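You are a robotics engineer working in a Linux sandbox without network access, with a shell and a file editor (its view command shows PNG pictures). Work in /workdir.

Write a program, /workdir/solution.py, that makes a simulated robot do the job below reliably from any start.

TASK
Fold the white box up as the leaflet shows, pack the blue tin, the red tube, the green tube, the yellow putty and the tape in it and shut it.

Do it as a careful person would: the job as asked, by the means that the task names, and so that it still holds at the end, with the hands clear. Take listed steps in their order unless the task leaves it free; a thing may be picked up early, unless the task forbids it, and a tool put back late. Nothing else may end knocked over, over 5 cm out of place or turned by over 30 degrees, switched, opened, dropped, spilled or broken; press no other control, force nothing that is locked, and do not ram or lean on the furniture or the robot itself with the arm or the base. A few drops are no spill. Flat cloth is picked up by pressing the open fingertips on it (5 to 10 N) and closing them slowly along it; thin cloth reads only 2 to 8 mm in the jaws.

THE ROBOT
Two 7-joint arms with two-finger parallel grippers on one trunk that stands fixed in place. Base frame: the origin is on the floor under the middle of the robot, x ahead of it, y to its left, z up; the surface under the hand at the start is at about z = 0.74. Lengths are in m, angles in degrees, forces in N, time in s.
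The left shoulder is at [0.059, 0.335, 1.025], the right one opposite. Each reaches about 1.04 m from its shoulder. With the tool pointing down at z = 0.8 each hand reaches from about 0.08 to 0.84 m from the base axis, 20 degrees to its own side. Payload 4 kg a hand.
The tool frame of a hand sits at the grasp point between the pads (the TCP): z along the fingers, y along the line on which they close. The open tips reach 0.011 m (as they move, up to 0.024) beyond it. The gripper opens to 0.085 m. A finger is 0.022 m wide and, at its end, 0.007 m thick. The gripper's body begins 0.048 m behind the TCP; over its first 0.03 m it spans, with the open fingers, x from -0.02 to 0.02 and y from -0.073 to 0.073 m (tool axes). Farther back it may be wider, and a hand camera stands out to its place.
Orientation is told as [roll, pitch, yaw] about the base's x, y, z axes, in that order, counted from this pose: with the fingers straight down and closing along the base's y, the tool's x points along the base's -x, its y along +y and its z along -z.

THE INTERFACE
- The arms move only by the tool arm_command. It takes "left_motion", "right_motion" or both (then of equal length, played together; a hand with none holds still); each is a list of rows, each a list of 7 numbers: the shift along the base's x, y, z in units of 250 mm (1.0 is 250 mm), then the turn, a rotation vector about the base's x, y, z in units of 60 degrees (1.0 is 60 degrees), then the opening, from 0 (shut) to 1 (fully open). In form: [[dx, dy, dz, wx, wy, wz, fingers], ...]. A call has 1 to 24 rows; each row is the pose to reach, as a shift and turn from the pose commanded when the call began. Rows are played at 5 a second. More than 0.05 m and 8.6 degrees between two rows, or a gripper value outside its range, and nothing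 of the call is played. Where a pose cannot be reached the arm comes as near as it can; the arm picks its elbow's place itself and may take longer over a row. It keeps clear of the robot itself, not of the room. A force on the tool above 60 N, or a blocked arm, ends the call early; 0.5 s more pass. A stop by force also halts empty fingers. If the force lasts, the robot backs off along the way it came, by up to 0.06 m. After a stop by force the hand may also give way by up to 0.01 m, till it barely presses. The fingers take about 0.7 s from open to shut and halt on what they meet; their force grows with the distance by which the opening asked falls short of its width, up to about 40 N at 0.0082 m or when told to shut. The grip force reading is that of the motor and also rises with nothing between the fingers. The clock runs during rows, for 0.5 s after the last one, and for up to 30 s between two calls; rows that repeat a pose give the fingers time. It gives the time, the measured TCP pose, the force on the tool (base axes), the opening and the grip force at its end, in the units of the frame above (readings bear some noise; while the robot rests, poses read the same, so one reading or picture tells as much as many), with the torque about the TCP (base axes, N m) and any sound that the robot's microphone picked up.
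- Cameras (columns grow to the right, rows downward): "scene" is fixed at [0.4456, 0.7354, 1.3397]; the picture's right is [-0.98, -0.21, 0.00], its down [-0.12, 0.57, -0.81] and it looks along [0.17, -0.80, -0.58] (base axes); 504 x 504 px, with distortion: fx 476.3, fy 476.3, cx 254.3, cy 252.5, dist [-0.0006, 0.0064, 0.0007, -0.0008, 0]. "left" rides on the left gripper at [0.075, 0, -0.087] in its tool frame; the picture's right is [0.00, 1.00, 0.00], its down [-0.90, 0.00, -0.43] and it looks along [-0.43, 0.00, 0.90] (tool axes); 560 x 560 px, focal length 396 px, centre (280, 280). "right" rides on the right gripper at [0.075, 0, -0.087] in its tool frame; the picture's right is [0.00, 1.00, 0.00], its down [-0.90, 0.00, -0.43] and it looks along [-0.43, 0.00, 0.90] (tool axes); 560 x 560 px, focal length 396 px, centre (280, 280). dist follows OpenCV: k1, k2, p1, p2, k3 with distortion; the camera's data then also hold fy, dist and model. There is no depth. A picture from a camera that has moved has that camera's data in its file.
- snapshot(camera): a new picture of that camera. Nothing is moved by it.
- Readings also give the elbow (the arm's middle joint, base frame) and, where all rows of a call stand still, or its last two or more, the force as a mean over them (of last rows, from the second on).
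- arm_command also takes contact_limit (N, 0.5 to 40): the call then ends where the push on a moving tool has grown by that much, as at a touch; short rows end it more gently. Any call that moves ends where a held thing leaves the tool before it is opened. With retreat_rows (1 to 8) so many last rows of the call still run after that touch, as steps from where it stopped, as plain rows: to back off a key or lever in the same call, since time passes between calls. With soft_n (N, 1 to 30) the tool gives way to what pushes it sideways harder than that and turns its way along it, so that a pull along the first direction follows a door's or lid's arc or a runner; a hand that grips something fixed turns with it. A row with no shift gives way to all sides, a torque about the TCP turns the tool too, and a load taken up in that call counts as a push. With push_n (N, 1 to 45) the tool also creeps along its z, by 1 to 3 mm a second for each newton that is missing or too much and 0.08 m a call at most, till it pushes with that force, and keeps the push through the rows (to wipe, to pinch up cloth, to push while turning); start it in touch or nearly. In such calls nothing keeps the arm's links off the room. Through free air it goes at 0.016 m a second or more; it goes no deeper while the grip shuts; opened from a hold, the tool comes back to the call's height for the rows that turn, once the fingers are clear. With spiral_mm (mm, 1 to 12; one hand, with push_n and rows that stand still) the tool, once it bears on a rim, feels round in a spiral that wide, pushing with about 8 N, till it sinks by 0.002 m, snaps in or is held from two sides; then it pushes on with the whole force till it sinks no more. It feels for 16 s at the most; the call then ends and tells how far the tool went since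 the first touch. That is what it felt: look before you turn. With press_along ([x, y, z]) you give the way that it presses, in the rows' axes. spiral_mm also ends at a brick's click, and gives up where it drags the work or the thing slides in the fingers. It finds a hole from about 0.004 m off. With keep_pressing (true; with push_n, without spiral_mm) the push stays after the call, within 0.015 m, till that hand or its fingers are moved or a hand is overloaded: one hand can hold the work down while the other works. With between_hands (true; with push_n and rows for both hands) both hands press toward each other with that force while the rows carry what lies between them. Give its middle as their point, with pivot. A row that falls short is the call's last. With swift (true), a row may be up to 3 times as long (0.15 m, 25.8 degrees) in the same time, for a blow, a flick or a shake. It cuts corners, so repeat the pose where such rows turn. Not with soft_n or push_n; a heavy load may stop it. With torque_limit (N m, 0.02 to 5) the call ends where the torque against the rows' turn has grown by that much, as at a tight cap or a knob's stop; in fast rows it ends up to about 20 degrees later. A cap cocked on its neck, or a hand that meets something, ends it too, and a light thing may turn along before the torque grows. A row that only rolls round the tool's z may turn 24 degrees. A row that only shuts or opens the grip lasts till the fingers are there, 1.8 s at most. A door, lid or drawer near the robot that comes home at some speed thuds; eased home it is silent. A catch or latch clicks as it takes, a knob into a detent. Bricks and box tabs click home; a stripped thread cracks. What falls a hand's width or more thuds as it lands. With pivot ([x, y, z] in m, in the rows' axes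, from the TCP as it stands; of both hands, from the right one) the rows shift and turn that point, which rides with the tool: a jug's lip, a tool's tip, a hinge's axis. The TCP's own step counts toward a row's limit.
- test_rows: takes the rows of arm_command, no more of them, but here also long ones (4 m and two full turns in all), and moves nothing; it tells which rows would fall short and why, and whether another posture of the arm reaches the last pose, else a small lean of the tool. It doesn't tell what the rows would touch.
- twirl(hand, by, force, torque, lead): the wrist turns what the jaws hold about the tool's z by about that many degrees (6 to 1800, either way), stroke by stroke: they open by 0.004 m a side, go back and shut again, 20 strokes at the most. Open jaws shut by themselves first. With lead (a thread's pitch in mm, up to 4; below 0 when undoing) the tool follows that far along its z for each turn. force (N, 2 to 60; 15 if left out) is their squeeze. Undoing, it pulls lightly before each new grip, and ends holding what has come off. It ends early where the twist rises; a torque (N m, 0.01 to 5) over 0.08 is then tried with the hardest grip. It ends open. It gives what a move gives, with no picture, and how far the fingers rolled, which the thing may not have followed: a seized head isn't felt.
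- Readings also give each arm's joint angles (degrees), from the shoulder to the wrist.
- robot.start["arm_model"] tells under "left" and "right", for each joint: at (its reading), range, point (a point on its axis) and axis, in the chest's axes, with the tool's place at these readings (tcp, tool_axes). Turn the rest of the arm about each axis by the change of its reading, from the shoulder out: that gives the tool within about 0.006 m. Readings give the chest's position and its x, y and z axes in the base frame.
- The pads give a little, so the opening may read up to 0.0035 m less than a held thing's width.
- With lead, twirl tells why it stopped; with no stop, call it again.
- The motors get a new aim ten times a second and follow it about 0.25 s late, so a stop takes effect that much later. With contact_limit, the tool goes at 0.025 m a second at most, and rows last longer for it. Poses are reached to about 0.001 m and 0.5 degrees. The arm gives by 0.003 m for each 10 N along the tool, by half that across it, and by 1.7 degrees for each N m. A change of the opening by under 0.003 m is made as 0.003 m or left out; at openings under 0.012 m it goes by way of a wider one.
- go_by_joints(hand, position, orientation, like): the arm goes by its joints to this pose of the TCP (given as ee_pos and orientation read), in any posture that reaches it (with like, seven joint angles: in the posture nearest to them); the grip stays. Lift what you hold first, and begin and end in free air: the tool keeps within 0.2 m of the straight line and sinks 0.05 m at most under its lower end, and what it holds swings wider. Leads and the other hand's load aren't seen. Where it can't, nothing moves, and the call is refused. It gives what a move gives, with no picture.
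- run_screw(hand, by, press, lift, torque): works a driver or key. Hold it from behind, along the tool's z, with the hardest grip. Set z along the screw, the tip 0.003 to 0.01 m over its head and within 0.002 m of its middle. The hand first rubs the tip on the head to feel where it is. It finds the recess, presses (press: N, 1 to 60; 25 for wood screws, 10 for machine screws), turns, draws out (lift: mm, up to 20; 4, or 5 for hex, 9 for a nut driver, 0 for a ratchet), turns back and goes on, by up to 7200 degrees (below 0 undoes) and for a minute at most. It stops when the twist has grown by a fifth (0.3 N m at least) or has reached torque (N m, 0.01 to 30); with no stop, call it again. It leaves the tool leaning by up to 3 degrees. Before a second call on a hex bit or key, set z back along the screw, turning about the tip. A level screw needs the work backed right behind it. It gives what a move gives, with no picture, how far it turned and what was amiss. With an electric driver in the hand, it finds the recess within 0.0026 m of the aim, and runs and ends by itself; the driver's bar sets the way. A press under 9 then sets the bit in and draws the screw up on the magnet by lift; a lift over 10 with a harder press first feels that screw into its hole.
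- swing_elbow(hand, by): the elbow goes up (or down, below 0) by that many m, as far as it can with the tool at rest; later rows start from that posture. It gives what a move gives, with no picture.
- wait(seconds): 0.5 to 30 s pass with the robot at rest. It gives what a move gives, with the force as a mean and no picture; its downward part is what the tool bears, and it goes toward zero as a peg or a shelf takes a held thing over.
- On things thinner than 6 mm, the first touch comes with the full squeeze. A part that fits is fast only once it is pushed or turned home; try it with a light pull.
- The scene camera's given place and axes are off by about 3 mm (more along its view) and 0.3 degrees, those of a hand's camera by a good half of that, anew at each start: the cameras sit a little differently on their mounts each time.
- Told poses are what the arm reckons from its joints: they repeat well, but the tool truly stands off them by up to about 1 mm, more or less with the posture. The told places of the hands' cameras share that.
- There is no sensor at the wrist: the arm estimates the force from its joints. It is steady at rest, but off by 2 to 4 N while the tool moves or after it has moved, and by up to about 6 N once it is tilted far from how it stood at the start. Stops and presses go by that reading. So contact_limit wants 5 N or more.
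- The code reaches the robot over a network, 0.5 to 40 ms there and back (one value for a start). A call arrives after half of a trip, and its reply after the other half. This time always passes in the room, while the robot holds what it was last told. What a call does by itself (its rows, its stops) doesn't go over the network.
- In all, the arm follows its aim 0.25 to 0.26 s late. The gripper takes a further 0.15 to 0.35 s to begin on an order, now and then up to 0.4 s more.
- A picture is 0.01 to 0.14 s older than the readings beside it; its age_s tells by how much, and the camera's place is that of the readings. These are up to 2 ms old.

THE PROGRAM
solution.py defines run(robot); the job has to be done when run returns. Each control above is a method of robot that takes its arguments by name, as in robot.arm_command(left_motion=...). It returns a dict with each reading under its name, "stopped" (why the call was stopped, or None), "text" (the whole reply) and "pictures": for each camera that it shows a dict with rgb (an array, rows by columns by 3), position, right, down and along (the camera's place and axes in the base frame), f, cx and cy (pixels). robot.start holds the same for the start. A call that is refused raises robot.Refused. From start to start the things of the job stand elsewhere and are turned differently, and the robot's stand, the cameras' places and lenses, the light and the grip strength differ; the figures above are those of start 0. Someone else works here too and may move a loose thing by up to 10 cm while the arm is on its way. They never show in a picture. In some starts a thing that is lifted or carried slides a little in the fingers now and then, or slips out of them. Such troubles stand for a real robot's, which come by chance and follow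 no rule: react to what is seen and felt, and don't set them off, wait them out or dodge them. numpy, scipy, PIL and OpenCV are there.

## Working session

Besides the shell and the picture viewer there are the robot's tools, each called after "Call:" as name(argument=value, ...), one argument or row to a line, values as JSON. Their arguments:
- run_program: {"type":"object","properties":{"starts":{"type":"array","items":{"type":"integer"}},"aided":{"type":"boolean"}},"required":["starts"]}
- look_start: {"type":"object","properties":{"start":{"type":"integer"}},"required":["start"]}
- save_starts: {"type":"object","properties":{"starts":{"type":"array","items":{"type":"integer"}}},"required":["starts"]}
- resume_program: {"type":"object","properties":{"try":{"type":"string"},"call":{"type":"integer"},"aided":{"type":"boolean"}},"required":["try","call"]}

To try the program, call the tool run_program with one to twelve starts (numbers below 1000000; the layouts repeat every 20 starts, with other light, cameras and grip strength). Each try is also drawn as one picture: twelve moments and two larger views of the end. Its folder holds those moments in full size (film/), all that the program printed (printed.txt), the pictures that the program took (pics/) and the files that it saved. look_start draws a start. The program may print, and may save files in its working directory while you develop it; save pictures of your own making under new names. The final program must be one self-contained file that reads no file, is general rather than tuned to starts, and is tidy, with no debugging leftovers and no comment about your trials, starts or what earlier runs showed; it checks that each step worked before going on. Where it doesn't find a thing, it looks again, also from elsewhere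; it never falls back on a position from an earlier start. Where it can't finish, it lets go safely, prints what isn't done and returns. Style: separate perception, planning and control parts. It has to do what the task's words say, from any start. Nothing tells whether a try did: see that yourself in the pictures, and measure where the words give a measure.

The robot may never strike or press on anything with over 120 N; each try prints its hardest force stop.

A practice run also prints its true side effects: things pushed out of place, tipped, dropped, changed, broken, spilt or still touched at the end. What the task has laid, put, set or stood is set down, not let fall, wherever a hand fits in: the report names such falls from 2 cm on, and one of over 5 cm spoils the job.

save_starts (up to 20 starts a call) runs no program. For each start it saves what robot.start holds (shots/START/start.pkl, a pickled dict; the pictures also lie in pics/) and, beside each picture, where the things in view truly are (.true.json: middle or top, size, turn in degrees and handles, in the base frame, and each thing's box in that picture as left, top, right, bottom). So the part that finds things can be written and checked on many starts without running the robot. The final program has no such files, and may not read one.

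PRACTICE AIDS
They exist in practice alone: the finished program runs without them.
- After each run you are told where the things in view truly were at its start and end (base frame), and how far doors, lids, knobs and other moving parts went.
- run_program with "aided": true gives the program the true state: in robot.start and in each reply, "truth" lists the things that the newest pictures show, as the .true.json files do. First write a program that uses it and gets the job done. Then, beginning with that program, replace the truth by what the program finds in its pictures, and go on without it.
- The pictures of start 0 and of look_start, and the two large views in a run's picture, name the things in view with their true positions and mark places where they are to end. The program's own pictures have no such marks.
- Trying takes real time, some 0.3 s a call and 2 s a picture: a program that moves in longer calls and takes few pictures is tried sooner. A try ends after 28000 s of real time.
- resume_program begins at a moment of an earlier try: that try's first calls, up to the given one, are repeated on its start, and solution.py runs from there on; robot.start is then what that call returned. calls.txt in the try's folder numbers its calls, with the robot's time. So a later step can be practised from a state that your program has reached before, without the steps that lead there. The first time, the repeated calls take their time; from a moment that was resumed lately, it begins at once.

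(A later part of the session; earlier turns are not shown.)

```bash
cd /workdir && cat src/50_job.py
```

```text
# ======================================================================================
# The job.  It is written for a lid that lies to the robot's right; else it is mirrored.
# ======================================================================================

OVER, OVER_LID, LOOKING = 75.0, 170.0, 260.0
HOLD_FORCE = 24.0
STATIONS = [(470, 260, 330, 0, -12), (440, 260, 300, 180, 0), (470, 430, 330, 0, -12), (440, 430, 300, 180, 0),
            (540, 130, 300, 0, -20), (440, 130, 300, 180, 0)]


class Bench:
    """What is known of the table, the ways to find it out, and the small moves over it."""

    def __init__(self, robot):
        self.arms = Arms(robot)
        self.eyes = Eyes(self.arms)
        self.box = None
        self.edge = None
        self.ground = None
        self.things = {}

    @property
    def flat_stand(self):
        return Box(self.edge + 92, 15, 180)

    @property
    def tray_stand(self):
        return Box(max(self.edge + 108, 378), 85, 180)

    def lift(self, z=OVER, hands=HANDS):
        aim = self.arms.aim
        low = [hand for hand in hands if aim[hand].z < z - 1]
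        if any(aim[hand].z < OVER for hand in low):
            self.arms.move(STEADY, **{hand: aim[hand].raised(min(z, max(aim[hand].z, OVER))) for hand in low})
        if low and z > OVER:
            self.arms.move(**{hand: reaching(hand, aim[hand].raised(z)) for hand in low})

    def hover(self, z=OVER, **poses):
        """Up to height z, then across to over the poses.  The elbows are kept up, clear of the joints' ends."""
        self.lift(min(z, OVER_LID), list(poses))
        self.arms.move(**{hand: reaching(hand, pose.raised(z)) for hand, pose in poses.items()})
        for hand in poses:
            self.arms.raise_elbow(hand)

    def lean_over_edge(self, hand, pose, z):
        """Leans a hand toward the robot in stages, with the elbow kept up and so away from the trunk."""
        for share in (0.3, 0.7, 1.0):
            self.hover(z, **{hand: pose._replace(lean_x=pose.lean_x * share)})

    def hold(self, hand, u, v, lean):
        pose = self.box.pose(u, v, 0, AWAY[hand], lean)
        self.hover(**{hand: pose})
        self.arms.press(hand, pose, HOLD_FORCE)

    def views_from(self, x, y, z, yaw, lean):
        self.hover(z, **{hand: Pose(x, y * SIDE[hand], z, yaw * SIDE[hand], lean, 0, FULL_OPENING) for hand in HANDS})
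        return self.eyes.views()

    def views_of_box(self, turned=False):
        box, yaw, way = self.box, *((0, -1) if turned else (180, 1))
        v = [box.local(corner)[1] for name in PANELS for corner in box.outline(name)]
        middle = (min(v) + max(v)) / 2
        self.hover(LOOKING, left=box.pose(0, middle - 95, 0, yaw, (4 * way, 0), FULL_OPENING),
                   right=box.pose(-25 * way, middle + 95, 0, -yaw, (0, 0), FULL_OPENING))
        return self.eyes.views()

    def survey(self):
        """Finds the table's edge, the blank, the things and the free ground, and the cameras' errors."""
        views = []
        for count, station in enumerate(STATIONS, 1):
            views += self.views_from(*station)
            if count < 2:
                continue
            self.box, _, share = fit_box(views, rough_box(views, Box(500, 0, 0), range(0, 360, 5)))
            if share > 0.4 and table_edge(views[2::4] + views[3::4]) and all(find_thing(views, name) for name in THINGS):
                break
        else:
            raise Trouble('the blank, the edge of the table or one of the things is not to be seen')
        if abs(wrapped(self.box.yaw)) < 90:
            self.arms.mirror()
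            self.box = Box(self.box.x, -self.box.y, 180 - self.box.yaw)
            views = [view.mirrored() for view in views]
        views += self.views_of_box(turned=True) + self.views_of_box()
        self.box, self.eyes.mounts, _ = fit_box(views, self.box, HANDS)
        views = [view.remounted(self.eyes.mounts[view.camera]) for view in views]
        self.edge = table_edge([view for view in views if view.axes[1, 0] < 0])
        self.things = {name: find_thing(views, name) for name in THINGS}
        self.ground = taken_ground(views, self.box, self.things.values())

    def look(self, folds=None):
        """Finds the box anew, with as much of the new folds as it shows, and any loose thing in sight."""
        for station in STATIONS:
            views = self.views_of_box()
            box = find_box(views, self.box, folds or {})
            if box:
                self.box = box
                self.things = {name: find_thing(views, name) or thing for name, thing in self.things.items()}
                return
            self.box = rough_box(views + self.views_from(*station), self.box, range(90, 270, 5))
        raise Trouble('the box is not to be seen')

    def search(self, name):
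        """Looks for a thing round the box, then all over the table."""
        for station in [None] + STATIONS:
            thing = find_thing(self.views_from(*station) if station else self.views_of_box(), name)
            if thing:
                return thing
        raise Trouble(f'the {name} is not to be seen')


class Carrying(Bench):
    """Picking and placing."""

    @property
    def zone(self):
        return work_zone(self.box, self.flat_stand, self.tray_stand)

    def room_round(self, name):
        """A map of the distance from anything but the thing itself."""
        walls = self.box.footprint([panel for panel in PANELS if self.box.outline(panel)[:, 2].max() > 10])
        return distances(self.ground | mapped(walls + [self.things[other].footprint() for other in THINGS if other != name]))

    def parking_plan(self, name):
        thing, room = self.things[name], self.room_round(name)
        turns = (0, 90, 180, 270) if name == 'yellow putty' else (0, 180)
        return plan_carry(thing, parking_places(thing, room, self.zone, self.edge), turns, True, room, self.box)

    def packing_plan(self, name):
        return plan_packing(self.things[name], self.room_round(name), self.box)

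    def look_closely(self, hand, pose, name):
        """Finds a thing from right over the pose."""
        self.arms.move(**{hand: [reaching(hand, pose.opened(FULL_OPENING).raised(100))] * 2})
        return find_thing([self.eyes.view(hand)], name, self.things[name].z)

    def approach(self, name, planner):
        """Brings a hand over the thing and gives the plan for it as it is seen from there, or None."""
        for _ in range(5):
            carry = planner(name)
            if not carry:
                return None
            hand, pose = carry.grip.hand, carry.grip.pose(carry.thing)
            self.hover(OVER_LID, **{OTHER[hand]: Pose(self.edge + 110, -470 * SIDE[hand], 0, -AWAY[hand], 0, 0, FULL_OPENING)})
            self.hover(OVER_LID, **{hand: pose.opened(FULL_OPENING)})
            thing = self.look_closely(hand, pose, name)
            self.things[name] = thing or self.search(name)
            carry = thing and planner(name)
            if carry and carry.grip.hand == hand and np.linalg.norm(np.subtract(carry.grip.pose(carry.thing), pose)[:4]) < 40:
                return carry
        raise Trouble(f'the {name} does not stay where it was seen')

    def pick(self, carry):
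        arms, hand = self.arms, carry.grip.hand
        pose, width = carry.grip.pose(carry.thing, carry.gap), carry.grip.width(carry.thing)
        arms.move(**{hand: [pose.shifted(-pose.axes[:, 2] * 60), pose.shifted(-pose.axes[:, 2] * 28)]})
        if arms.feel(hand, pose, 10) > 4:
            raise Trouble(f'the fingers did not get past the {carry.thing.name}')
        arms.jaws(hand, width - 12)
        if abs(arms.width(hand) - width) > 6:
            raise Trouble(f'the {carry.thing.name} is not in the jaws')
        arms.carrying = hand

    def set_down(self, carry):
        arms, hand = self.arms, carry.grip.hand
        width = arms.width(hand)
        path = [pose.opened(arms.aim[hand].opening) for pose in carry_path(carry, self.box)]
        goal = carry.grip.pose(carry.goal).opened(arms.aim[hand].opening)
        arms.move(STEADY, **{hand: path[0]})
        arms.move(25.0, **{hand: path + [goal.shifted(UP * 28)]})
        if arms.width(hand) < width - 5:
            raise Trouble(f'the {carry.thing.name} slipped out')
        short = arms.feel(hand, goal.shifted(-UP * 0.5), 8)
        arms.carrying = None
        arms.jaws(hand, min(arms.width(hand) + 6, FULL_OPENING))
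        self.things[carry.thing.name] = carry.goal._replace(z=carry.goal.z + (short if short > 9 else 0.0))
        self.lift(OVER, [hand])
        return goal

    def carry(self, name, planner):
        """Takes a thing where the planner wants it and looks at it there.  False if there is no plan."""
        carry = self.approach(name, planner)
        if not carry:
            return False
        self.pick(carry)
        goal = self.set_down(carry)
        self.things[name] = self.look_closely(carry.grip.hand, goal, name) or self.search(name)
        return True

    def clear_zone(self):
        """Moves the things out of the way that lie where the box is to be folded."""
        for _ in range(2 * len(THINGS)):
            zone = self.zone
            names = [name for name, thing in self.things.items() if lies_in(thing, zone)]
            if not any(self.carry(name, self.parking_plan) for name in names):
                return

    def pack(self, name):
        for _ in range(3):
            if not self.carry(name, self.packing_plan) and not self.carry(name, self.parking_plan):
                break
            if lies_in_box(self.things[name], self.box):
                return
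        raise Trouble(f'the {name} is not in the box')

    def check_packing(self):
        self.look()
        for name in THINGS:
            if not lies_in_box(self.things[name], self.box):
                self.pack(name)


class Folding(Carrying):
    """The folds."""

    def slide_to_edge(self):
        """Slides the blank until its near side overhangs the table's edge."""
        stand = self.flat_stand
        for _ in range(9):
            self.clear_zone()
            box = self.box
            goal = Box(stand.x, np.clip(box.y, stand.y - 8, stand.y + 8), stand.yaw)
            if abs(box.y - stand.y) < 22 and all(abs(box.point(0, v)[0] - goal.x) < 7 for v in (-100, 200)):
                return
            stage, plan = plan_slide(box, goal)
            self.hover(**{hand: path[0] for hand, (_, path) in plan.items()})
            for hand, (surface, path) in plan.items():
                self.arms.press(hand, path[0], 8 if surface else 4, surface)
            self.arms.move(STEADY, **{hand: [pose.raised(self.arms.aim[hand].z) for pose in path]
                                      for hand, (_, path) in plan.items()})
            self.arms.move(SLOW, **{hand: self.arms.aim[hand].shifted(stage.way(0 if surface else -4, 0) + UP * 4)
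                                    for hand, (surface, _) in plan.items()})
            self.box = stage
            self.look()
        raise Trouble('the blank does not come to the edge of the table')

    def crease(self, box, hand, name, place, depth, posture, top, dwell, first=0.0, floor=1.5, back=70.0):
        """Pushes a panel round its crease to the top angle, holds it there and lets it come back."""
        arms = self.arms
        posture = box.pose(0, 0, 0, *posture)
        path = fold_path(box, name, place, posture, depth, first, top, floor)
        start = outside(box, name, path[0])
        if floor < 0:
            self.lean_over_edge(hand, start, OVER)
        else:
            self.hover(**{hand: start})
        arms.move(STEADY, **{hand: [start, start] + path + [path[-1]] * 2})
        arms.wait(dwell)
        arms.move(STEADY, **{hand: fold_path(box, name, place, posture, depth, top, back, floor)})
        self.lift(hands=[hand])

    def tip_up(self, holder, hold, lifter, grip, name, angle):
        """Holds a flap down and lifts the rest of the blank by its overhanging edge."""
        box, arms = self.box, self.arms
        posture = box.pose(0, 0, 0, AWAY[lifter], (20, 0))
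        path = tip_path(box, name, grip, posture, steps(-2, angle, 3))
        start = path[0].shifted(box.way(14, 0))
        self.hover(**{holder: hold, lifter: start._replace(lean_x=0.0)})
        self.lean_over_edge(lifter, start, 45)
        arms.press(holder, hold, HOLD_FORCE)
        arms.move(STEADY, **{lifter: [start, start] + path + [path[-1]] * 2})
        arms.wait(8)
        middle = len(path) // 2
        arms.move(STEADY, **{lifter: path[:middle:-1]})
        eased = np.linspace(arms.aim[holder].z, CARD + 4, middle + 1)
        arms.move(STEADY, **{lifter: path[middle::-1], holder: [arms.aim[holder].raised(z) for z in eased]})
        arms.move(STEADY, **{lifter: start, holder: arms.aim[holder].shifted(UP * 15)})

    def scoop(self, box, hand, name, end, depth, top):
        """Pushes a low edge up and round with the pad of the leaning hand's outer finger.  Gives the path."""
        outward = PANELS[name].outward
        posture = box.pose(0, 0, 0, AWAY[hand], (0, 33 * outward[1]), 44)
        path = fold_path(box, name, PANELS[name].hinge, posture, depth, 0, top, end=end, scoop=True)
        start = path[0].shifted(box.way(*outward) * 12)
        self.hover(**{hand: start})
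        self.arms.move(STEADY, **{hand: [start, start] + path + path[-1:]})
        return path

    # ---- A flat edge gives the fingers no hold: these steps bend four creases so that the edges stand off the table.

    def loosen_wing(self):
        self.slide_to_edge()
        self.hover(left=self.box.pose(130, 45, 0, 180), right=self.box.pose(-10, 225, 0, -180, (-25, 12)))
        self.hold('right', -10, 225, (-25, 12))
        self.crease(self.box, 'left', 'near wing', (77.1, 198), 9, (180, (20, 0)), 62, 5, first=-8, floor=-40, back=10)
        self.hover(left=self.box.pose(130, 45, 0, 180, (15, 0)))

    def loosen_far_side(self):
        self.slide_to_edge()
        self.tip_up('right', self.box.pose(-98, 126, 0, -180, (2, 0), FULL_OPENING), 'left', 45, 'far side', 58)

    def loosen_flap(self):
        self.slide_to_edge()
        self.tip_up('right', self.box.pose(0, 277, 0, -180, (-10, 0)), 'left', 45, 'flap', 55)

    def loosen_inner_wall(self):
        self.slide_to_edge()
        self.tip_up('left', self.box.pose(0, -141, 0, 180, (-10, 0)), 'right', 30, 'inner wall', 58)

    # ---- the leaflet's steps

    def fold_sides(self):
        self.slide_to_edge()
        self.hover(left=self.box.pose(-12, -50, 0, 180, (-22, -12)), right=self.box.pose(130, 120, 0, -180))
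        self.hold('left', -12, -50, (-22, -12))
        self.crease(self.box, 'right', 'near side', (81.2, 10), 10, (-180, (20, 0)), 147, 30, first=-8, floor=-40)
        self.hover(left=self.box.pose(5, -40, 0, 180, (0, -22)), right=self.box.pose(40, 120, 0, -180, (0, 15)))
        self.hold('left', 5, -40, (0, -22))
        self.crease(self.box, 'right', 'far side', (-81.2, 40), 10, (-180, (-6, 18)), 147, 30)

    def sweep_ear(self, hand, name, sign, lean):
        self.crease(self.box, hand, name, (sign * 96, np.sign(lean) * 72.7), 16, (AWAY[hand], (-2, lean)), 145, 8, first=-12)

    def fold_ears(self):
        self.hover(left=self.box.pose(5, -40, 0, 180, (0, -22)), right=self.box.pose(-100, 160, 0, -180))
        self.hold('left', 5, -40, (0, -22))
        for side, sign in (('far', -1), ('near', 1)):
            self.sweep_ear('right', side + ' back ear', sign, 5)
        self.hover(left=self.box.pose(0, -120, 0, 180, (-10, -8)), right=self.box.pose(0, 30, 0, -180, (-5, 33)))
        self.hold('right', 0, 30, (-5, 33))
        for side, sign in (('far', -1), ('near', 1)):
            self.sweep_ear('left', side + ' front ear', sign, -3)

    def roll_front(self):
        """Raises the front wall and bends its top and the inner wall over."""
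        box, arms = self.box, self.arms
        self.hover(left=box.pose(0, -180, 0, 180, (0, -33), 44), right=box.pose(0, 30, 0, -180, (-5, 33)))
        self.hold('right', 0, 30, (-5, 33))
        self.scoop(box, 'left', 'front wall', 'inner wall', 14, 40)
        stations = [(30, 40, -33, 40), (60, 45, -33, 30), (80, 50, -30, 24), (80, 70, -25, 20), (82, 95, -20, 0),
                    (84, 120, -10, 0), (84, 140, 0, 0), (84, 155, 5, 0)]
        for pair in zip(stations, stations[1:]):
            arms.move(STEADY, left=roll_path(box, pair, 11))
        arms.wait(5)
        arms.move(STEADY, left=roll_path(box, [stations[-1], (80, 120, -10, 0), (70, 100, -15, 0), (55, 80, -20, 0)], 11))
        self.lift(115, ['left'])

    def tuck_front(self):
        """Pinches the inner wall down against the front wall."""
        box, arms = self.box, self.arms
        rise = [behind_front(box, front) for front in steps(40, 90)]
        start = rise[0].shifted(box.way(0, -16))
        self.hover(115, left=start, right=box.pose(0, 30, 0, -180, (-5, 33)))
        self.hold('right', 0, 30, (-5, 33))
        arms.move(STEADY, left=[start] + rise + rise[-1:])
        stations = [(92, -8, -33), (110, -14, -20), (130, -20, -5), (160, -22, 0), (178, -22, 0)]
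        arms.move(3.0, left=tuck_path(box, stations[:1], 15))
        for pair in zip(stations, stations[1:]):
            path = tuck_path(box, pair, 15)
            arms.move(STEADY, left=path + path[-1:])
        if arms.width('left') > 13:
            raise Trouble('the inner wall did not go down')
        self.seat_tabs()

    def seat_tabs(self):
        """Presses on the pinched wall's top while the pinch is eased, until its tabs click into their slots."""
        box, arms = self.box, self.arms
        pinch = arms.aim['left'].opened(0)
        loose = pinch.opened(12.5).shifted(box.way(0, 1.5) + UP * 2)
        way = [box.pose(30, 45, 0, -180), box.pose(52, -20, 0, -180, (14, 0)), box.pose(52, -71, 0, -180, (20, -12))]
        for pose in way:
            self.hover(right=pose)
        arms.heard = ''
        arms.move(SLOW, left=[loose] * 4)
        for z in (38, 37, 36, 35):
            arms.move(3.0, right=[way[-1].raised(z)] * 2)
            arms.move(SLOW, left=[pinch] * 4)
            arms.move(SLOW, left=[loose] * 4)
            if 'click' in arms.heard:
                break
        self.hover(right=way[1])
        self.hover(right=box.pose(0, 160, 0, -180))
        arms.jaws('left', 25)

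    def shift_tray(self):
        """Takes the tray by its front wall to where the hands have room all round the lid."""
        arms, goal = self.arms, self.tray_stand
        self.clear_zone()
        grip = self.box.pose(-42, -72.8, 24, 180, (-22, 0), 25)
        self.hover(left=grip)
        arms.move(STEADY, left=[grip] + [grip.opened(0)] * 3)
        arms.move(STEADY, left=goal.pose(-42, -72.8, 24, 180, (-22, 0), 0))
        arms.jaws('left', 25)
        self.box = Box(goal.x, goal.y, goal.yaw, self.box.folds)
        self.look()
        if np.linalg.norm(self.box.point(0, 200) - goal.point(0, 200)) > 20:
            raise Trouble('the tray did not come along')

    def fold_back(self):
        self.hover(left=self.box.pose(0, 10, 0, 180, (0, -22)), right=self.box.pose(0, 320, 0, -180, (0, 33), 44))
        self.hold('left', 0, 10, (0, -22))
        path = self.scoop(self.box, 'right', 'back wall', 'flap', 18, 103)
        way_back = path[:len(path) // 3:-3]
        self.arms.move(STEADY, right=way_back + [way_back[-1].shifted(self.box.way(0, 40))])
        self.lift(hands=['left'])

    def fold_lid_flaps(self):
        """Presses the lid back down to the table and folds its wings and its flap."""
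        box, arms = self.box, self.arms
        hold = box.pose(0, 138, 0, 180, (-3, -24))
        path = [hold.at(box.folded({'back wall': back, 'lid': 0}).point(0, 140, 'lid') + UP * 6) for back in steps(75, 0)]
        self.hover(left=path[0])
        arms.move(STEADY, left=path)
        arms.press('left', hold, HOLD_FORCE)
        box = box.folded({'back wall': 0, 'lid': 0})
        self.crease(box, 'right', 'near wing', (77.1, 210), 9, (-180, (0, 9)), 148, 15)
        self.crease(box, 'right', 'far wing', (-77.1, 225), 9, (-180, (-4, 18)), 143, 15)
        way = self.scoop(box, 'right', 'flap', 'flap', 10, 105)
        arms.move(STEADY, right=way[:len(way) // 3:-1])
        self.hover(right=box.pose(0, 340, 0, -180, (0, 20)))
        arms.move(STEADY, left=path[::-1] + [box.pose(0, 45, z, 180, (0, 10)) for z in (60, 6)])

    def shut_lid(self):
        box, arms = self.box, self.arms
        stop = against(box, 'front wall', 0, -105, box.pose(0, 0, 0, 270, (0, -35)))
        stations = [(12, 0, 122, 38), (50, 0, 120, 35), (90, 0, 105, 32), (90, 15, 90, 30), (90, 32, 70, 28),
                    (90, 45, 58, 28), (90, 60, 55, 26)]
        path = [behind_lid(box, *row) for row in between(stations, 5)]
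        ready = {'left': stop.shifted(box.way(0, -20)), 'right': path[0].shifted(box.way(0, 60))}
        self.hover(OVER_LID, **ready)
        arms.move(**ready)
        arms.move(STEADY, left=stop, right=path[0])
        arms.move(STEADY, right=path)
        arms.move(STEADY, right=[pad_at(path[-1].opened(opening), box.way(0, -1), path[-1].tip)
                                 for opening in steps(0, 68, 5)] + [astride_hinge(box, 61)] * 2)
        start, away = on_flap(box, 64, 36, 22), stop.shifted(box.way(0, -45))
        arms.move(STEADY, left=[away, away.raised(start.z + 10), start.shifted(UP * 10), start])
        arms.move(STEADY, right=[astride_hinge(box, 65)] * 2)
        arms.move(SLOW, left=[on_flap(box, 65, flap, 22) for flap in (*steps(40, 108), 108)])
        for lid, flap in ((70, 107), (74, 105), (78, 102)):
            arms.move(SLOW, left=[on_flap(box, lid, flap, 22)] * 2, right=[astride_hinge(box, lid)] * 2)
        arms.move(SLOW, left=arms.aim['left'].shifted(box.way(0, -20) + UP * 10))
        for lid in (84, 88, 90):
            arms.move(SLOW, right=[astride_hinge(box, lid)] * 2)
        arms.move(STEADY, right=arms.aim['right'].shifted(box.way(0, 6) + UP * 4))


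class Stage(NamedTuple):
    """A step, the angles at which it leaves the creases, and how far short of them they may be."""
    title: str
    action: Callable
    folds: dict = {}
    slack: float = 15.0


class Job(Folding):
    """The steps in their order, each one checked and, if need be, done again."""

    def let_go(self):
        """Sets down what a hand holds, and takes the hands off the work."""
        arms, hand = self.arms, self.arms.carrying
        arms.carrying = None
        if hand and arms.width(hand) > arms.aim[hand].opening + 5:
            arms.feel(hand, arms.aim[hand].raised(4), 8)
        arms.move(SLOW, **{hand: [pose.opened(min(arms.width(hand) + 12, FULL_OPENING))] * 3 for hand, pose in arms.aim.items()})
        self.lift(OVER_LID)

    def attempt(self, stage):
        for _ in range(3):
            try:
                stage.action()
                if stage.folds:
                    self.look(stage.folds)
                short = [name for name, angle in stage.folds.items() if self.box.folds[name] < angle - stage.slack]
                if not short:
                    return
                trouble = Trouble('not folded far enough: ' + ', '.join(short))
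            except Trouble as error:
                trouble = error
                self.let_go()
                self.look(stage.folds)
        raise trouble

    def stages(self):
        sides = ['near side', 'far side']
        front_ears, back_ears = ['near front ear', 'far front ear'], ['near back ear', 'far back ear']
        front = ['front wall', 'wall top', 'inner wall']
        return [
            Stage('bend the near wing', self.loosen_wing, {'near wing': 34}),
            Stage('bend the far side', self.loosen_far_side, {'far side': 23, 'far wing': 22}),
            Stage('bend the flap', self.loosen_flap, {'flap': 17}, 10),
            Stage('bend the inner wall', self.loosen_inner_wall, {'inner wall': 17}, 10),
            Stage('fold the sides up', self.fold_sides, dict.fromkeys(sides, 86) | dict.fromkeys(front_ears + back_ears, -6)),
            Stage('fold the ears in', self.fold_ears, dict.fromkeys(sides + front_ears + back_ears, 83), 25),
            Stage('raise the front wall', self.roll_front, dict(zip(front, (50, 24, 67))), 20),
            Stage('tuck the front wall in', self.tuck_front, dict.fromkeys(front + sides + front_ears, 90), 10),
            Stage('move the tray', self.shift_tray),
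            Stage('fold the back wall', self.fold_back, {'back wall': 22, 'lid': 8}),
            Stage('fold the wings and the flap', self.fold_lid_flaps, {'near wing': 87, 'far wing': 86, 'flap': 53}),
            *(Stage(f'pack the {name}', partial(self.pack, name)) for name in THINGS),
            Stage('see that all is packed', self.check_packing),
            Stage('shut the lid', self.shut_lid, dict.fromkeys(['back wall', 'lid', 'flap', 'near wing', 'far wing', *back_ears], 90), 5),
        ]


def run(robot):
    job = Job(robot)
    to_do = job.stages()
    try:
        job.survey()
        while to_do:
            job.attempt(to_do[0])
            del to_do[0]
    except Trouble as trouble:
        print(f'Stopped: {trouble}.  Not done:', ', '.join(stage.title for stage in to_do))
    else:
        print('The box is folded, packed and shut.')
```

```bash
cd /workdir && cat dev/harness.py dev/build.sh dev/e0.py dev/logs.sh dev/mk.py dev/e4.py dev/mont.py dev/pt.py dev/kin.py
```

```text
# ---------------- dev harness
import time as _time
from scipy.spatial import cKDTree
from scipy.optimize import least_squares as _lsq
np.set_printoptions(precision=1, suppress=True, linewidth=200)
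_log = open('log.txt', 'w')
def print(*a, **k):
    _log.write(' '.join(str(x) for x in a) + '\n'); _log.flush()
TRUTH = {}
def _boxpts(x0, x1, y0, y1, s0, s1, d=8):
    g = np.array(np.meshgrid(*[np.linspace(a, b, int(np.ceil((b - a) / d)) + 1) for a, b in ((x0, x1), (y0, y1), (s0, s1))])).reshape(3, -1).T
    on = np.isin(g[:, 0], (x0, x1)) | np.isin(g[:, 1], (y0, y1)) | np.isin(g[:, 2], (s0, s1))
    return g[on]
def _cyl(r, s0, s1): return np.array([(r * np.cos(a), r * np.sin(a), s) for a in np.linspace(0, 6.28, 32) for s in np.arange(s0, s1, 10.)])
_BODY = np.vstack([_cyl(40, 72, 160), _cyl(46, 160, 385), _boxpts(40, 97, -25, 25, 98, 128), _boxpts(-65, 0, -30, 30, 110, 160), _boxpts(0, 85, -45, 45, 166, 215)])
def full_hand(p):
    w = p.opening; sb = tip_setback(w); pts = [_BODY]
    for s, y, x in [(6 + sb, 11.5 + w / 2, 11), (20 + sb, 11.5 + w / 2, 11), (36 + sb, 14 + w / 2, 11), (50 + sb / 2, 33 + w * .45, 14), (62, 41 + w * .37, 20), (75, 49 + w * .28, 20), (88, 56 + w * .2, 20), (100, 63 + w * .1, 20), (112, 60, 20)]:
        pts.append(np.array([(a * x, b * y, s) for a in (-1, 0, 1) for b in (-1, 1, -.8, .8)]))
    P = np.vstack(pts) * [1, 1, -1]
    return P @ p.axes.T + p.tip
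def hand_gap(a, b): return cKDTree(full_hand(a)).query(full_hand(b))[0].min()
_play0 = Arms._play
def _play(self, rows, **options):
    gaps = [hand_gap(*[r.get(h, self.aim[h]) for h in HANDS]) for r in rows]
    if min(gaps) < 14: print('   ~~ hand gap %.0f at row %d/%d' % (min(gaps), np.argmin(gaps), len(rows)), {h: np.array(p) for h, p in rows[int(np.argmin(gaps))].items()})
    try: return _play0(self, rows, **options)
    finally:
        extra = [l for l in self.reply['text'].split('\n') if not l.startswith(('clock', 'left_', 'right_', 'chest', 'left joints allow', 'right joints allow', 'truth')) and not re.fullmatch(r'stops so far: \d+, the hardest at \d+ N', l) and 'changed by as much' not in l]
        if extra: print('   !!', ' / '.join(extra)[:400])
Arms._play = _play
CALLS = [0]; JLOG = []
import pickle as _pickle
def note(r):
    for t in r.get('truth', []) or []: TRUTH[t['name']] = t
def _tname(n, flip):
    a, b = ('right', 'left') if flip > 0 else ('left', 'right')
    n = n.replace('near', a).replace('far', b).replace(' wing', ' lid wing')
    return 'white box ' + {'flap': 'lid flap'}.get(n, n)
def true_box(arms):
    f = arms.flip; t = TRUTH['white box']
    folds = {n: TRUTH[_tname(n, f[1])]['now'] for n in PANELS if _tname(n, f[1]) in TRUTH}
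    c = np.array(t['centre']) * f * 1000
    yaw = t['yaw'] if f[1] > 0 else 180 - t['yaw']
    b = Box(c[0], c[1], yaw % 360, folds)
    if t['tilt'] < 1:
        def res(q):
            bb = Box(*q, folds); out = [q[0] - c[0], q[1] - c[1]]
            for n in folds:
                tt = TRUTH[_tname(n, f[1])]; P = PANELS[n]
                d = np.array(tt['pivot']) * f * 1000 - UP * TABLE_Z - bb.point(*P.hinge, P.parent)
                if 'ear' in n or 'wing' in n:
                    ax = np.array(tt['axis']) * f; d = d - ax * (d @ ax)
                out += list(d[:2])
            return out
        b = Box(*_lsq(res, [b.x, b.y, b.yaw], loss='soft_l1').x, folds)
    b.tilt = t['tilt']
    return b
def snap(arms, cam):
    arms.robot.snapshot(camera=cam if cam == 'scene' else arms.real(cam))
def _abbr(n): return {'front wall': 'FRONT', 'back wall': 'BACK', 'wall top': 'TOP', 'inner wall': 'INNER'}.get(n) or (''.join(w[0] for w in n.split()).upper() if ' ' in n else n.upper())
def show(arms, tag=''):
    b = true_box(arms)
    print('%-14s' % tag, ' '.join('%s%s F%s' % (h[0].upper(), b.local(arms.measured(h).tip).round(), (turn(UP, -b.yaw) @ arms.force(h)).round()) for h in HANDS).replace('. ', ' ').replace('.]', ']').replace('  ', ' ').replace('  ', ' '),
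          ' '.join('%s=%.0f' % (_abbr(n), a) for n, a in b.folds.items() if abs(a) > 0.9), 'box %.1f %.1f %.1f/%g' % (b.x, b.y, b.yaw, b.tilt), 't=%.0f' % arms.reply['clock'])
    return b
def panel_points(box, names=None, d=5.0):
    out = []
    for n in names or PANELS:
        o = np.array(PANELS[n].outline, np.float32); lo, hi = o.min(0), o.max(0)
        g = [(x, y) for x in np.linspace(lo[0], hi[0], int((hi[0] - lo[0]) / d) + 2) for y in np.linspace(lo[1], hi[1], int((hi[1] - lo[1]) / d) + 2) if cv2.pointPolygonTest(o, (float(x), float(y)), True) > -0.1]
        R, s = box.frame(n); out.append(np.array(g) @ R[:, :2].T + s)
    return np.vstack(out)
def body_gap(pose, box, names=None):
    P = full_hand(pose); P = P[(pose.tip - P) @ pose.axes[:, 2] > 42]
    return cKDTree(panel_points(box, names)).query(P)[0].min()

class Spy:
    """counts calls, notes truth"""
    def __init__(s, robot): s._r = robot; s.start = robot.start; s.Refused = robot.Refused; note(robot.start); s.npic = 0
    def __getattr__(s, n):
        f = getattr(s._r, n)
        def g(**k):
            r = f(**k); CALLS[0] += 1; note(r)
            if n == 'snapshot': s.npic += 1
            elif 'left_joint angles' in r:
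                JLOG.append((CALLS[0], n, STEP[0], r['clock'], r['left_joint angles'], r['right_joint angles'], r['left_ee_pos'], r['right_ee_pos'], r['left_orientation'], r['right_orientation']))
                if len(JLOG) % 10 == 0: _pickle.dump(JLOG, open('jlog.pkl', 'wb'))
            return r
        return g
LOOKS = []; STATES = {}; STEP = ['']; OPT = dict(fix=False, stop=None, verbose=False)
def true_thing(arms, n):
    t = TRUTH[n]; c = np.array(t['centre']) * arms.flip * 1000
    return Thing(n, c[0], c[1], t.get('yaw', 0) * arms.flip[1], c[2] - TABLE_Z)
_view0 = Eyes.view
def _view(self, hand):
    v = _view0(self, hand); v.call = self.arms.robot.npic - 1; return v
Eyes.view = _view
def record(job, kind, views, **k):
    LOOKS.append(dict(kind=kind, step=STEP[0], calls=[v.call for v in views], cameras=[v.camera for v in views], flip=job.arms.flip, table=dict(job.eyes.table), mounts=dict(job.eyes.mounts), truth=copy.deepcopy(TRUTH), **k))
    _pickle.dump(LOOKS, open('looks.pkl', 'wb'))
def bx(b): return (b.x, b.y, b.yaw, dict(b.folds))
def fmt_folds(b, t, want=()): return ' '.join('%s=%.0f%s' % (_abbr(n), a, '(%.0f)' % b.folds[n] if abs(b.folds[n] - a) > 5 else '') for n, a in t.folds.items() if n in want or abs(b.folds[n] - a) > 8)
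_look0 = Bench.look
def _look(self, *a, **k):
    before = self.box; err = None; v0 = self.views_of_box; n = [0]
    def vb(*x): self.views = v0(*x); n[0] += 1; return self.views
    self.views_of_box = vb; self.views = None
    try: out = _look0(self, *a, **k)
    except Trouble as e: err = e
    finally: del self.views_of_box
    if n[0] != 1: print('  LOOKED', n[0], 'times')
    if not n[0]: raise err
    want = a[0] if a and a[0] else {}
    short = {_abbr(m): round(self.box.folds[m]) for m in want if abs(self.box.folds[m] - want[m]) > 0.1}
    if short: print('  SHORT', short)
    if not TRUTH:
        if err: raise err
        print('  look', np.array(bx(self.box)[:3]), 't=%.0f' % self.arms.reply['clock']); record(self, 'box', self.views, want=want, before=bx(before), found=bx(self.box)); return out
    t = true_box(self.arms); b = self.box; d = np.array([b.x - t.x, b.y - t.y, wrapped(b.yaw - t.yaw)])
    record(self, 'box', self.views, want=want, before=bx(before), found=bx(b), true=bx(t))
    bad = err or np.abs(d).max() > 3
    print('  look%s true %.0f %.0f %.1f/%g err' % (' BAD %s' % err if bad else '', t.x - self.edge, t.y, t.yaw, t.tilt), d, fmt_folds(b, t, want), 't=%.0f' % self.arms.reply['clock'])
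    if bad and OPT['fix']: self.box = Box(t.x, t.y, t.yaw, b.folds)
    elif err: raise err
    return None if err else out
Bench.look = _look
def thing_err(job, th):
    if not th: return 'None'
    if th.name not in TRUTH: return '%.0f %.0f %.0f' % th[1:4]
    t = true_thing(job.arms, th.name)
    return '%.0f %.0f %.0f z%.0f err %.1f %.1f %.0f' % (t.x, t.y, t.yaw, t.z, th.x - t.x, th.y - t.y, 0 if th.name == 'tape' else wrapped(th.yaw - t.yaw, 360 if 'tube' in th.name else 180))
_close0 = Carrying.look_closely
def _close(self, hand, pose, name):
    seen = []; v0 = self.eyes.view
    self.eyes.view = lambda h: seen.append(v0(h)) or seen[-1]
    try: th = _close0(self, hand, pose, name)
    finally: del self.eyes.view
    record(self, 'thing', seen, name=name, found=th and tuple(th), box=bx(self.box))
    print('    close', hand, name, thing_err(self, th)); return th
Carrying.look_closely = _close
_survey0 = Bench.survey
def _survey(self):
    _survey0(self); b = self.box
    if TRUTH: t = true_box(self.arms); print('  survey flip', self.arms.flip[1], 'box', np.array(bx(t)[:3]), 'err', np.array([b.x - t.x, b.y - t.y, wrapped(b.yaw - t.yaw)]), 'edge %.1f' % self.edge)
    print('   ', ' | '.join(n[:1] + ' ' + thing_err(self, th) for n, th in self.things.items()))
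Bench.survey = _survey
def save_state(job):
    STATES[CALLS[0]] = dict(flip=job.arms.flip, aim={h: tuple(p) for h, p in job.arms.aim.items()}, table=job.eyes.table, mounts=job.eyes.mounts, box=job.box and bx(job.box), edge=job.edge,
                            ground=None if job.ground is None else np.packbits(job.ground), things={n: t and tuple(t) for n, t in job.things.items()}, truth=copy.deepcopy(TRUTH))
    _pickle.dump(STATES, open('states.pkl', 'wb'))
def restore(robot, st):
    job = Job(Spy(robot)); a = job.arms; a.flip = st['flip']; a.aim = {h: Pose(*p) for h, p in st['aim'].items()}
    job.eyes.table, job.eyes.mounts, job.box, job.edge = st['table'], st['mounts'], Box(*st['box']), st['edge']
    job.ground = np.unpackbits(st['ground']).reshape(MAP_SIZE[::-1].astype(int)); job.things = {n: Thing(*t) for n, t in st['things'].items()}
    for n, t in st['truth'].items(): TRUTH.setdefault(n, t)
    return job
class Stop(Exception): pass
def _wrap(cls, n, state=True):
    f = getattr(cls, n)
    def g(self, *a, **k):
        if n == OPT['stop']: raise Stop
        if state: print('==', n, *[x for x in a if isinstance(x, str)], 'call', CALLS[0]); STEP[0] = n; save_state(self)
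        try: return f(self, *a, **k)
        except Trouble as e:
            if not getattr(e, 'told', 0): e.told = 1; print('  TROUBLE in', n, ':', str(e)[:300], 'call', CALLS[0], {h: np.array(p) for h, p in self.arms.aim.items()}); snap(self.arms, 'scene')
            raise
    setattr(cls, n, g)
for _n in 'loosen_wing loosen_far_side loosen_flap loosen_inner_wall fold_sides fold_ears roll_front tuck_front shift_tray fold_back fold_lid_flaps pack check_packing shut_lid'.split(): _wrap(Job, _n)
for _n in 'survey slide_to_edge clear_zone let_go'.split(): _wrap(Job, _n, False)
_pick0 = Carrying.pick
def _pick(self, c):
    print('    carry', c.thing.name, c.grip.hand, 'turn', c.grip.turn, 'lean', np.array(c.grip.lean), 'gap', c.gap, 'to', np.array(c.goal[1:4]), 'call', CALLS[0]); _pick0(self, c); print('    width %.1f' % self.arms.width(c.grip.hand))
Carrying.pick = _pick
_run0 = run
def run(robot):
    t0 = _time.time()
    try: _run0(Spy(robot))
    except Stop: pass
    _pickle.dump(JLOG, open('jlog.pkl', 'wb'))
    print('== end call', CALLS[0], 'real %.0f cpu %.0f' % (_time.time() - t0, _time.process_time()))
def verbose(job, names=None):
    """logs the truth after every move"""
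    a = job.arms; m0 = a.move
    def move(*x, **k):
        m0(*x, **k); b = true_box(a)
        print('   ', ' '.join('%s%s F%s w%.0f' % (h[0].upper(), b.local(a.measured(h).tip).round(1), (turn(UP, -b.yaw) @ a.force(h)).round(), a.width(h)) for h in HANDS).replace('. ', ' ').replace('.]', ']').replace('  ', ' ').replace('  ', ' '),
              ' '.join('%s=%.0f' % (_abbr(n), v) for n, v in b.folds.items() if (n in names if names else abs(v) > 0.9)), 'box %.1f %.1f %.1f/%g' % (b.x, b.y, b.yaw, b.tilt))
    a.move = move
def rest_of(job, first):
    st = job.stages(); k = next(i for i, s in enumerate(st) if first in s.title)
    try:
        for s in st[k:]: job.attempt(s)
    except Trouble as e: print('STOPPED', s.title, e)
    except Stop: pass
    print('== end call', CALLS[0])
FRONT = ['front wall', 'wall top', 'inner wall']
def joints(job, hand='right'):
    m0 = job.arms.move
    def mv(*a, **k):
        try: m0(*a, **k)
        finally:
            if hand in k: print('      j', np.array(job.arms._reading(hand, 'joint angles')).round(), job.arms._reading(hand, 'elbow') * 1000, job.arms.reply['clock'])
    job.arms.move = mv
#!/bin/bash
cd /workdir; cat src/[0-5]*.py dev/harness.py $1 > solution.py; python3 -c "import ast;ast.parse(open('solution.py').read())"

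#!/bin/bash
# logs of the last run_program call; $1 = width, $2 = grep -v pattern
n=$(ls /workdir/runs | tail -1 | cut -c1-3)
for d in /workdir/runs/${n}_*; do echo "######## $(basename $d)"; cut -c1-${1:-200} $d/log.txt | grep -vE "${2:-^zzz}"; tail -3 $d/printed.txt; done
"""python3 dev/mk.py RUN CALL experiment.py : builds solution.py that resumes with the saved state"""
import sys, glob, pickle, zlib, base64
run = glob.glob('/workdir/runs/%s*' % sys.argv[1])[0]
st = pickle.load(open(glob.glob(run + '/**/states.pkl', recursive=True)[0], 'rb'))[int(sys.argv[2])]
src = ''.join(open(f).read() for f in sorted(glob.glob('/workdir/src/[0-5]*.py'))) + open('/workdir/dev/harness.py').read()
src += '\nimport zlib, base64\nSTATE = _pickle.loads(zlib.decompress(base64.b64decode(%r)))\n' % base64.b64encode(zlib.compress(pickle.dumps(st)))
open('/workdir/solution.py', 'w').write(src + open(sys.argv[3]).read())
print(run.split('/')[-1])

def run(robot):
    job = restore(robot, STATE); verbose(job, FRONT)
    b = job.box; job.box = Box(b.x, b.y + 3, b.yaw, b.folds)
    try: job.tuck_front(); job.look(); job.shift_tray(); job.look()
    except Trouble: pass
import sys, glob
from PIL import Image, ImageDraw
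run=sorted(glob.glob('/workdir/runs/*'))[-1] if sys.argv[1]=='last' else glob.glob('/workdir/runs/'+sys.argv[1]+'*')[0]
pat=sys.argv[2] if len(sys.argv)>2 else ''
fs=[f for f in sorted(glob.glob(run+'/pics/*.png')) if not f.split('/')[-1].startswith('000') and pat in f.split('/')[-1]]
if len(sys.argv)>3: fs=eval('fs['+sys.argv[3]+']')
n=len(fs); c=min(n,3 if n<=9 else 4); S=int(sys.argv[4]) if len(sys.argv)>4 else (500 if c<=3 else 400)
W=Image.new('RGB',(c*S,((n+c-1)//c)*S))
for i,f in enumerate(fs):
    im=Image.open(f).resize((S,S),Image.LANCZOS).point(lambda v:int(255*(v/255)**0.75)); ImageDraw.Draw(im).text((3,3),f.split('/')[-1],fill=(255,255,0)); W.paste(im,((i%c)*S,(i//c)*S))
W.save('/workdir/tmp/m.png'); print(run,n)
"""perception test helpers"""
import sys, glob, json, pickle, time; sys.path.insert(0, '/workdir/tmp')
exec(''.join(open(f).read() for f in sorted(glob.glob('/workdir/src/[0-3]*.py'))))
from rect import loadpic
from truth import load
np.set_printoptions(precision=1, suppress=True, linewidth=200)
def overlay(view, pic, box, things=()):
    im = np.clip(pic['rgb'] * (150 / np.percentile(pic['rgb'], 70)), 0, 255).astype(np.uint8)[..., ::-1].copy()
    ch, ends, out, found = outline_matches(box, view, 3); px = rim_pixels(box, view)[0]
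    for p in px: cv2.circle(im, tuple(np.round(p * 16).astype(int)), 8, (255, 0, 0), -1, shift=4)
    for i, e, f in zip(ch, ends, found):
        good = f and np.linalg.norm(e - px[i]) < 2
        cv2.circle(im, tuple(np.round(px[i] * 16).astype(int)), 20, (0, 200, 0) if good else (0, 0, 255), -1, shift=4)
    for t in things:
        if t: cv2.polylines(im, [cv2.convexHull(np.round(view.pixels(t.placed(t.kind.shape))).astype(np.int32))], True, (255, 255, 0))
    return im
def run_pics(run):
    d = glob.glob('/workdir/runs/%s' % run)[0]
    return d, [f[:-4] for f in sorted(glob.glob(d + '/pics/*.png'), key=lambda f: int(f.split('/')[-1].split('_')[0])) if not f.split('/')[-1].startswith('000')]
def looks(run):
    d, files = run_pics(run)
    Ls = pickle.load(open(d + '/looks.pkl', 'rb'))
    if run.startswith('037'):
        num = {int(f.split('/')[-1].split('_')[0]): f for f in files if 'scene' not in f}; off = 320
        for L in Ls:
            while not all(i + off in num and num[i + off].endswith(c) for i, c in zip(L['calls'], L['cameras'])): off += 1
            L['files'] = [num[i + off] for i in L['calls']]
    for L in Ls:
        if 'files' not in L: L['files'] = [files[i] for i in L['calls']]
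        L['run'] = d.split('/')[-1]
        yield L
def views_of(L, mounts=True):
    pics = [loadpic(f) for f in L['files']]
    return [View(p, L['flip'], L['table'][c], c).remounted(L['mounts'][c] * mounts) for p, c in zip(pics, L['cameras'])], pics
import numpy as np, pickle
from scipy.spatial.transform import Rotation as Rot
_m = pickle.load(open('/workdir/shots/9/start.pkl', 'rb'))['arm_model']
CH = np.array([0, 0, 1.0248])
def _rot(a, t):
    K = np.array([[0, -a[2], a[1]], [a[2], 0, -a[0]], [-a[1], a[0], 0]]); return np.eye(3) + np.sin(t) * K + (1 - np.cos(t)) * K @ K
class Arm:
    def __init__(s, h):
        m = _m[h]; s.at = np.radians(m['at']); s.P = np.array(m['point']) + CH; s.A = np.array(m['axis']); s.A /= np.linalg.norm(s.A, axis=1)[:, None]
        s.tcp = np.array(m['tcp']) + CH; s.R = Rot.from_matrix(np.array(m['tool_axes']).T).as_matrix(); s.lim = np.radians(m['range'])
    def fk(s, q):
        R = np.eye(3); t = np.zeros(3); P = []; A = []
        for i in range(7):
            P.append(R @ s.P[i] + t); A.append(R @ s.A[i])
            r = _rot(s.A[i], q[i] - s.at[i]); t = t + R @ (s.P[i] - r @ s.P[i]); R = R @ r
        return R @ s.tcp + t, R @ s.R, np.array(P), np.array(A)
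    def ik(s, q, p, R, W=np.ones(7), pull=0.0, home=None, it=6):
        for k in range(it):
            x, r, P, A = s.fk(q)
            e = np.r_[p - x, Rot.from_matrix(R @ r.T).as_rotvec()]
            if np.abs(e).max() < 1e-4 and k: break
            J = np.vstack([np.cross(A, x - P).T, A.T]); w = W.copy()
            for _ in range(3):
                Jp = (J * w).T @ np.linalg.inv((J * w) @ J.T + 1e-5 * np.eye(6)); dq = Jp @ e
                if k == 0 and pull: dq = dq + (np.eye(7) - Jp @ J) @ (home - q) * pull
                bad = ((q + dq < s.lim[:, 0]) | (q + dq > s.lim[:, 1])) & (w > 1e-6)
                if not bad.any(): break
                w = np.where(bad, 1e-7, w)
            q = np.clip(q + dq * min(1, 0.2 / max(np.abs(dq).max(), 1e-9)), s.lim[:, 0], s.lim[:, 1])
        x, r, P, A = s.fk(q)
        return q, np.linalg.norm(p - x) * 1000 + np.degrees(Rot.from_matrix(R @ r.T).magnitude())
ARM = {h: Arm(h) for h in ('left', 'right')}
def target(pose):
    lean = Rot.from_rotvec([-pose[5], pose[4], 0], degrees=True).as_matrix(); R = lean @ _rot([0, 0, 1], np.radians(pose[3])) @ np.diag([-1., 1, -1])
    return (np.array(pose[:3]) + [0, 0, 740] - R[:, 2] * 24) / 1000, R
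if __name__ == '__main__':
    import glob
    np.set_printoptions(precision=0, suppress=True, linewidth=200)
    L = pickle.load(open(glob.glob('/workdir/runs/019*/**/jlog.pkl', recursive=True)[0], 'rb'))
    for h in ('left',):
        for i in range(1, 33):
            q = np.radians(L[i - 1][1][h])
            for pose in L[i][0].get(h, []): q, err = ARM[h].ik(q, *target(pose))
            print(L[i][1][h], np.degrees(q) - L[i][1][h], '%.1f' % err)
```

```bash
cd /workdir && dev/build.sh dev/e0.py && cp -r src snap/src_046
```

```text
(no output)
```

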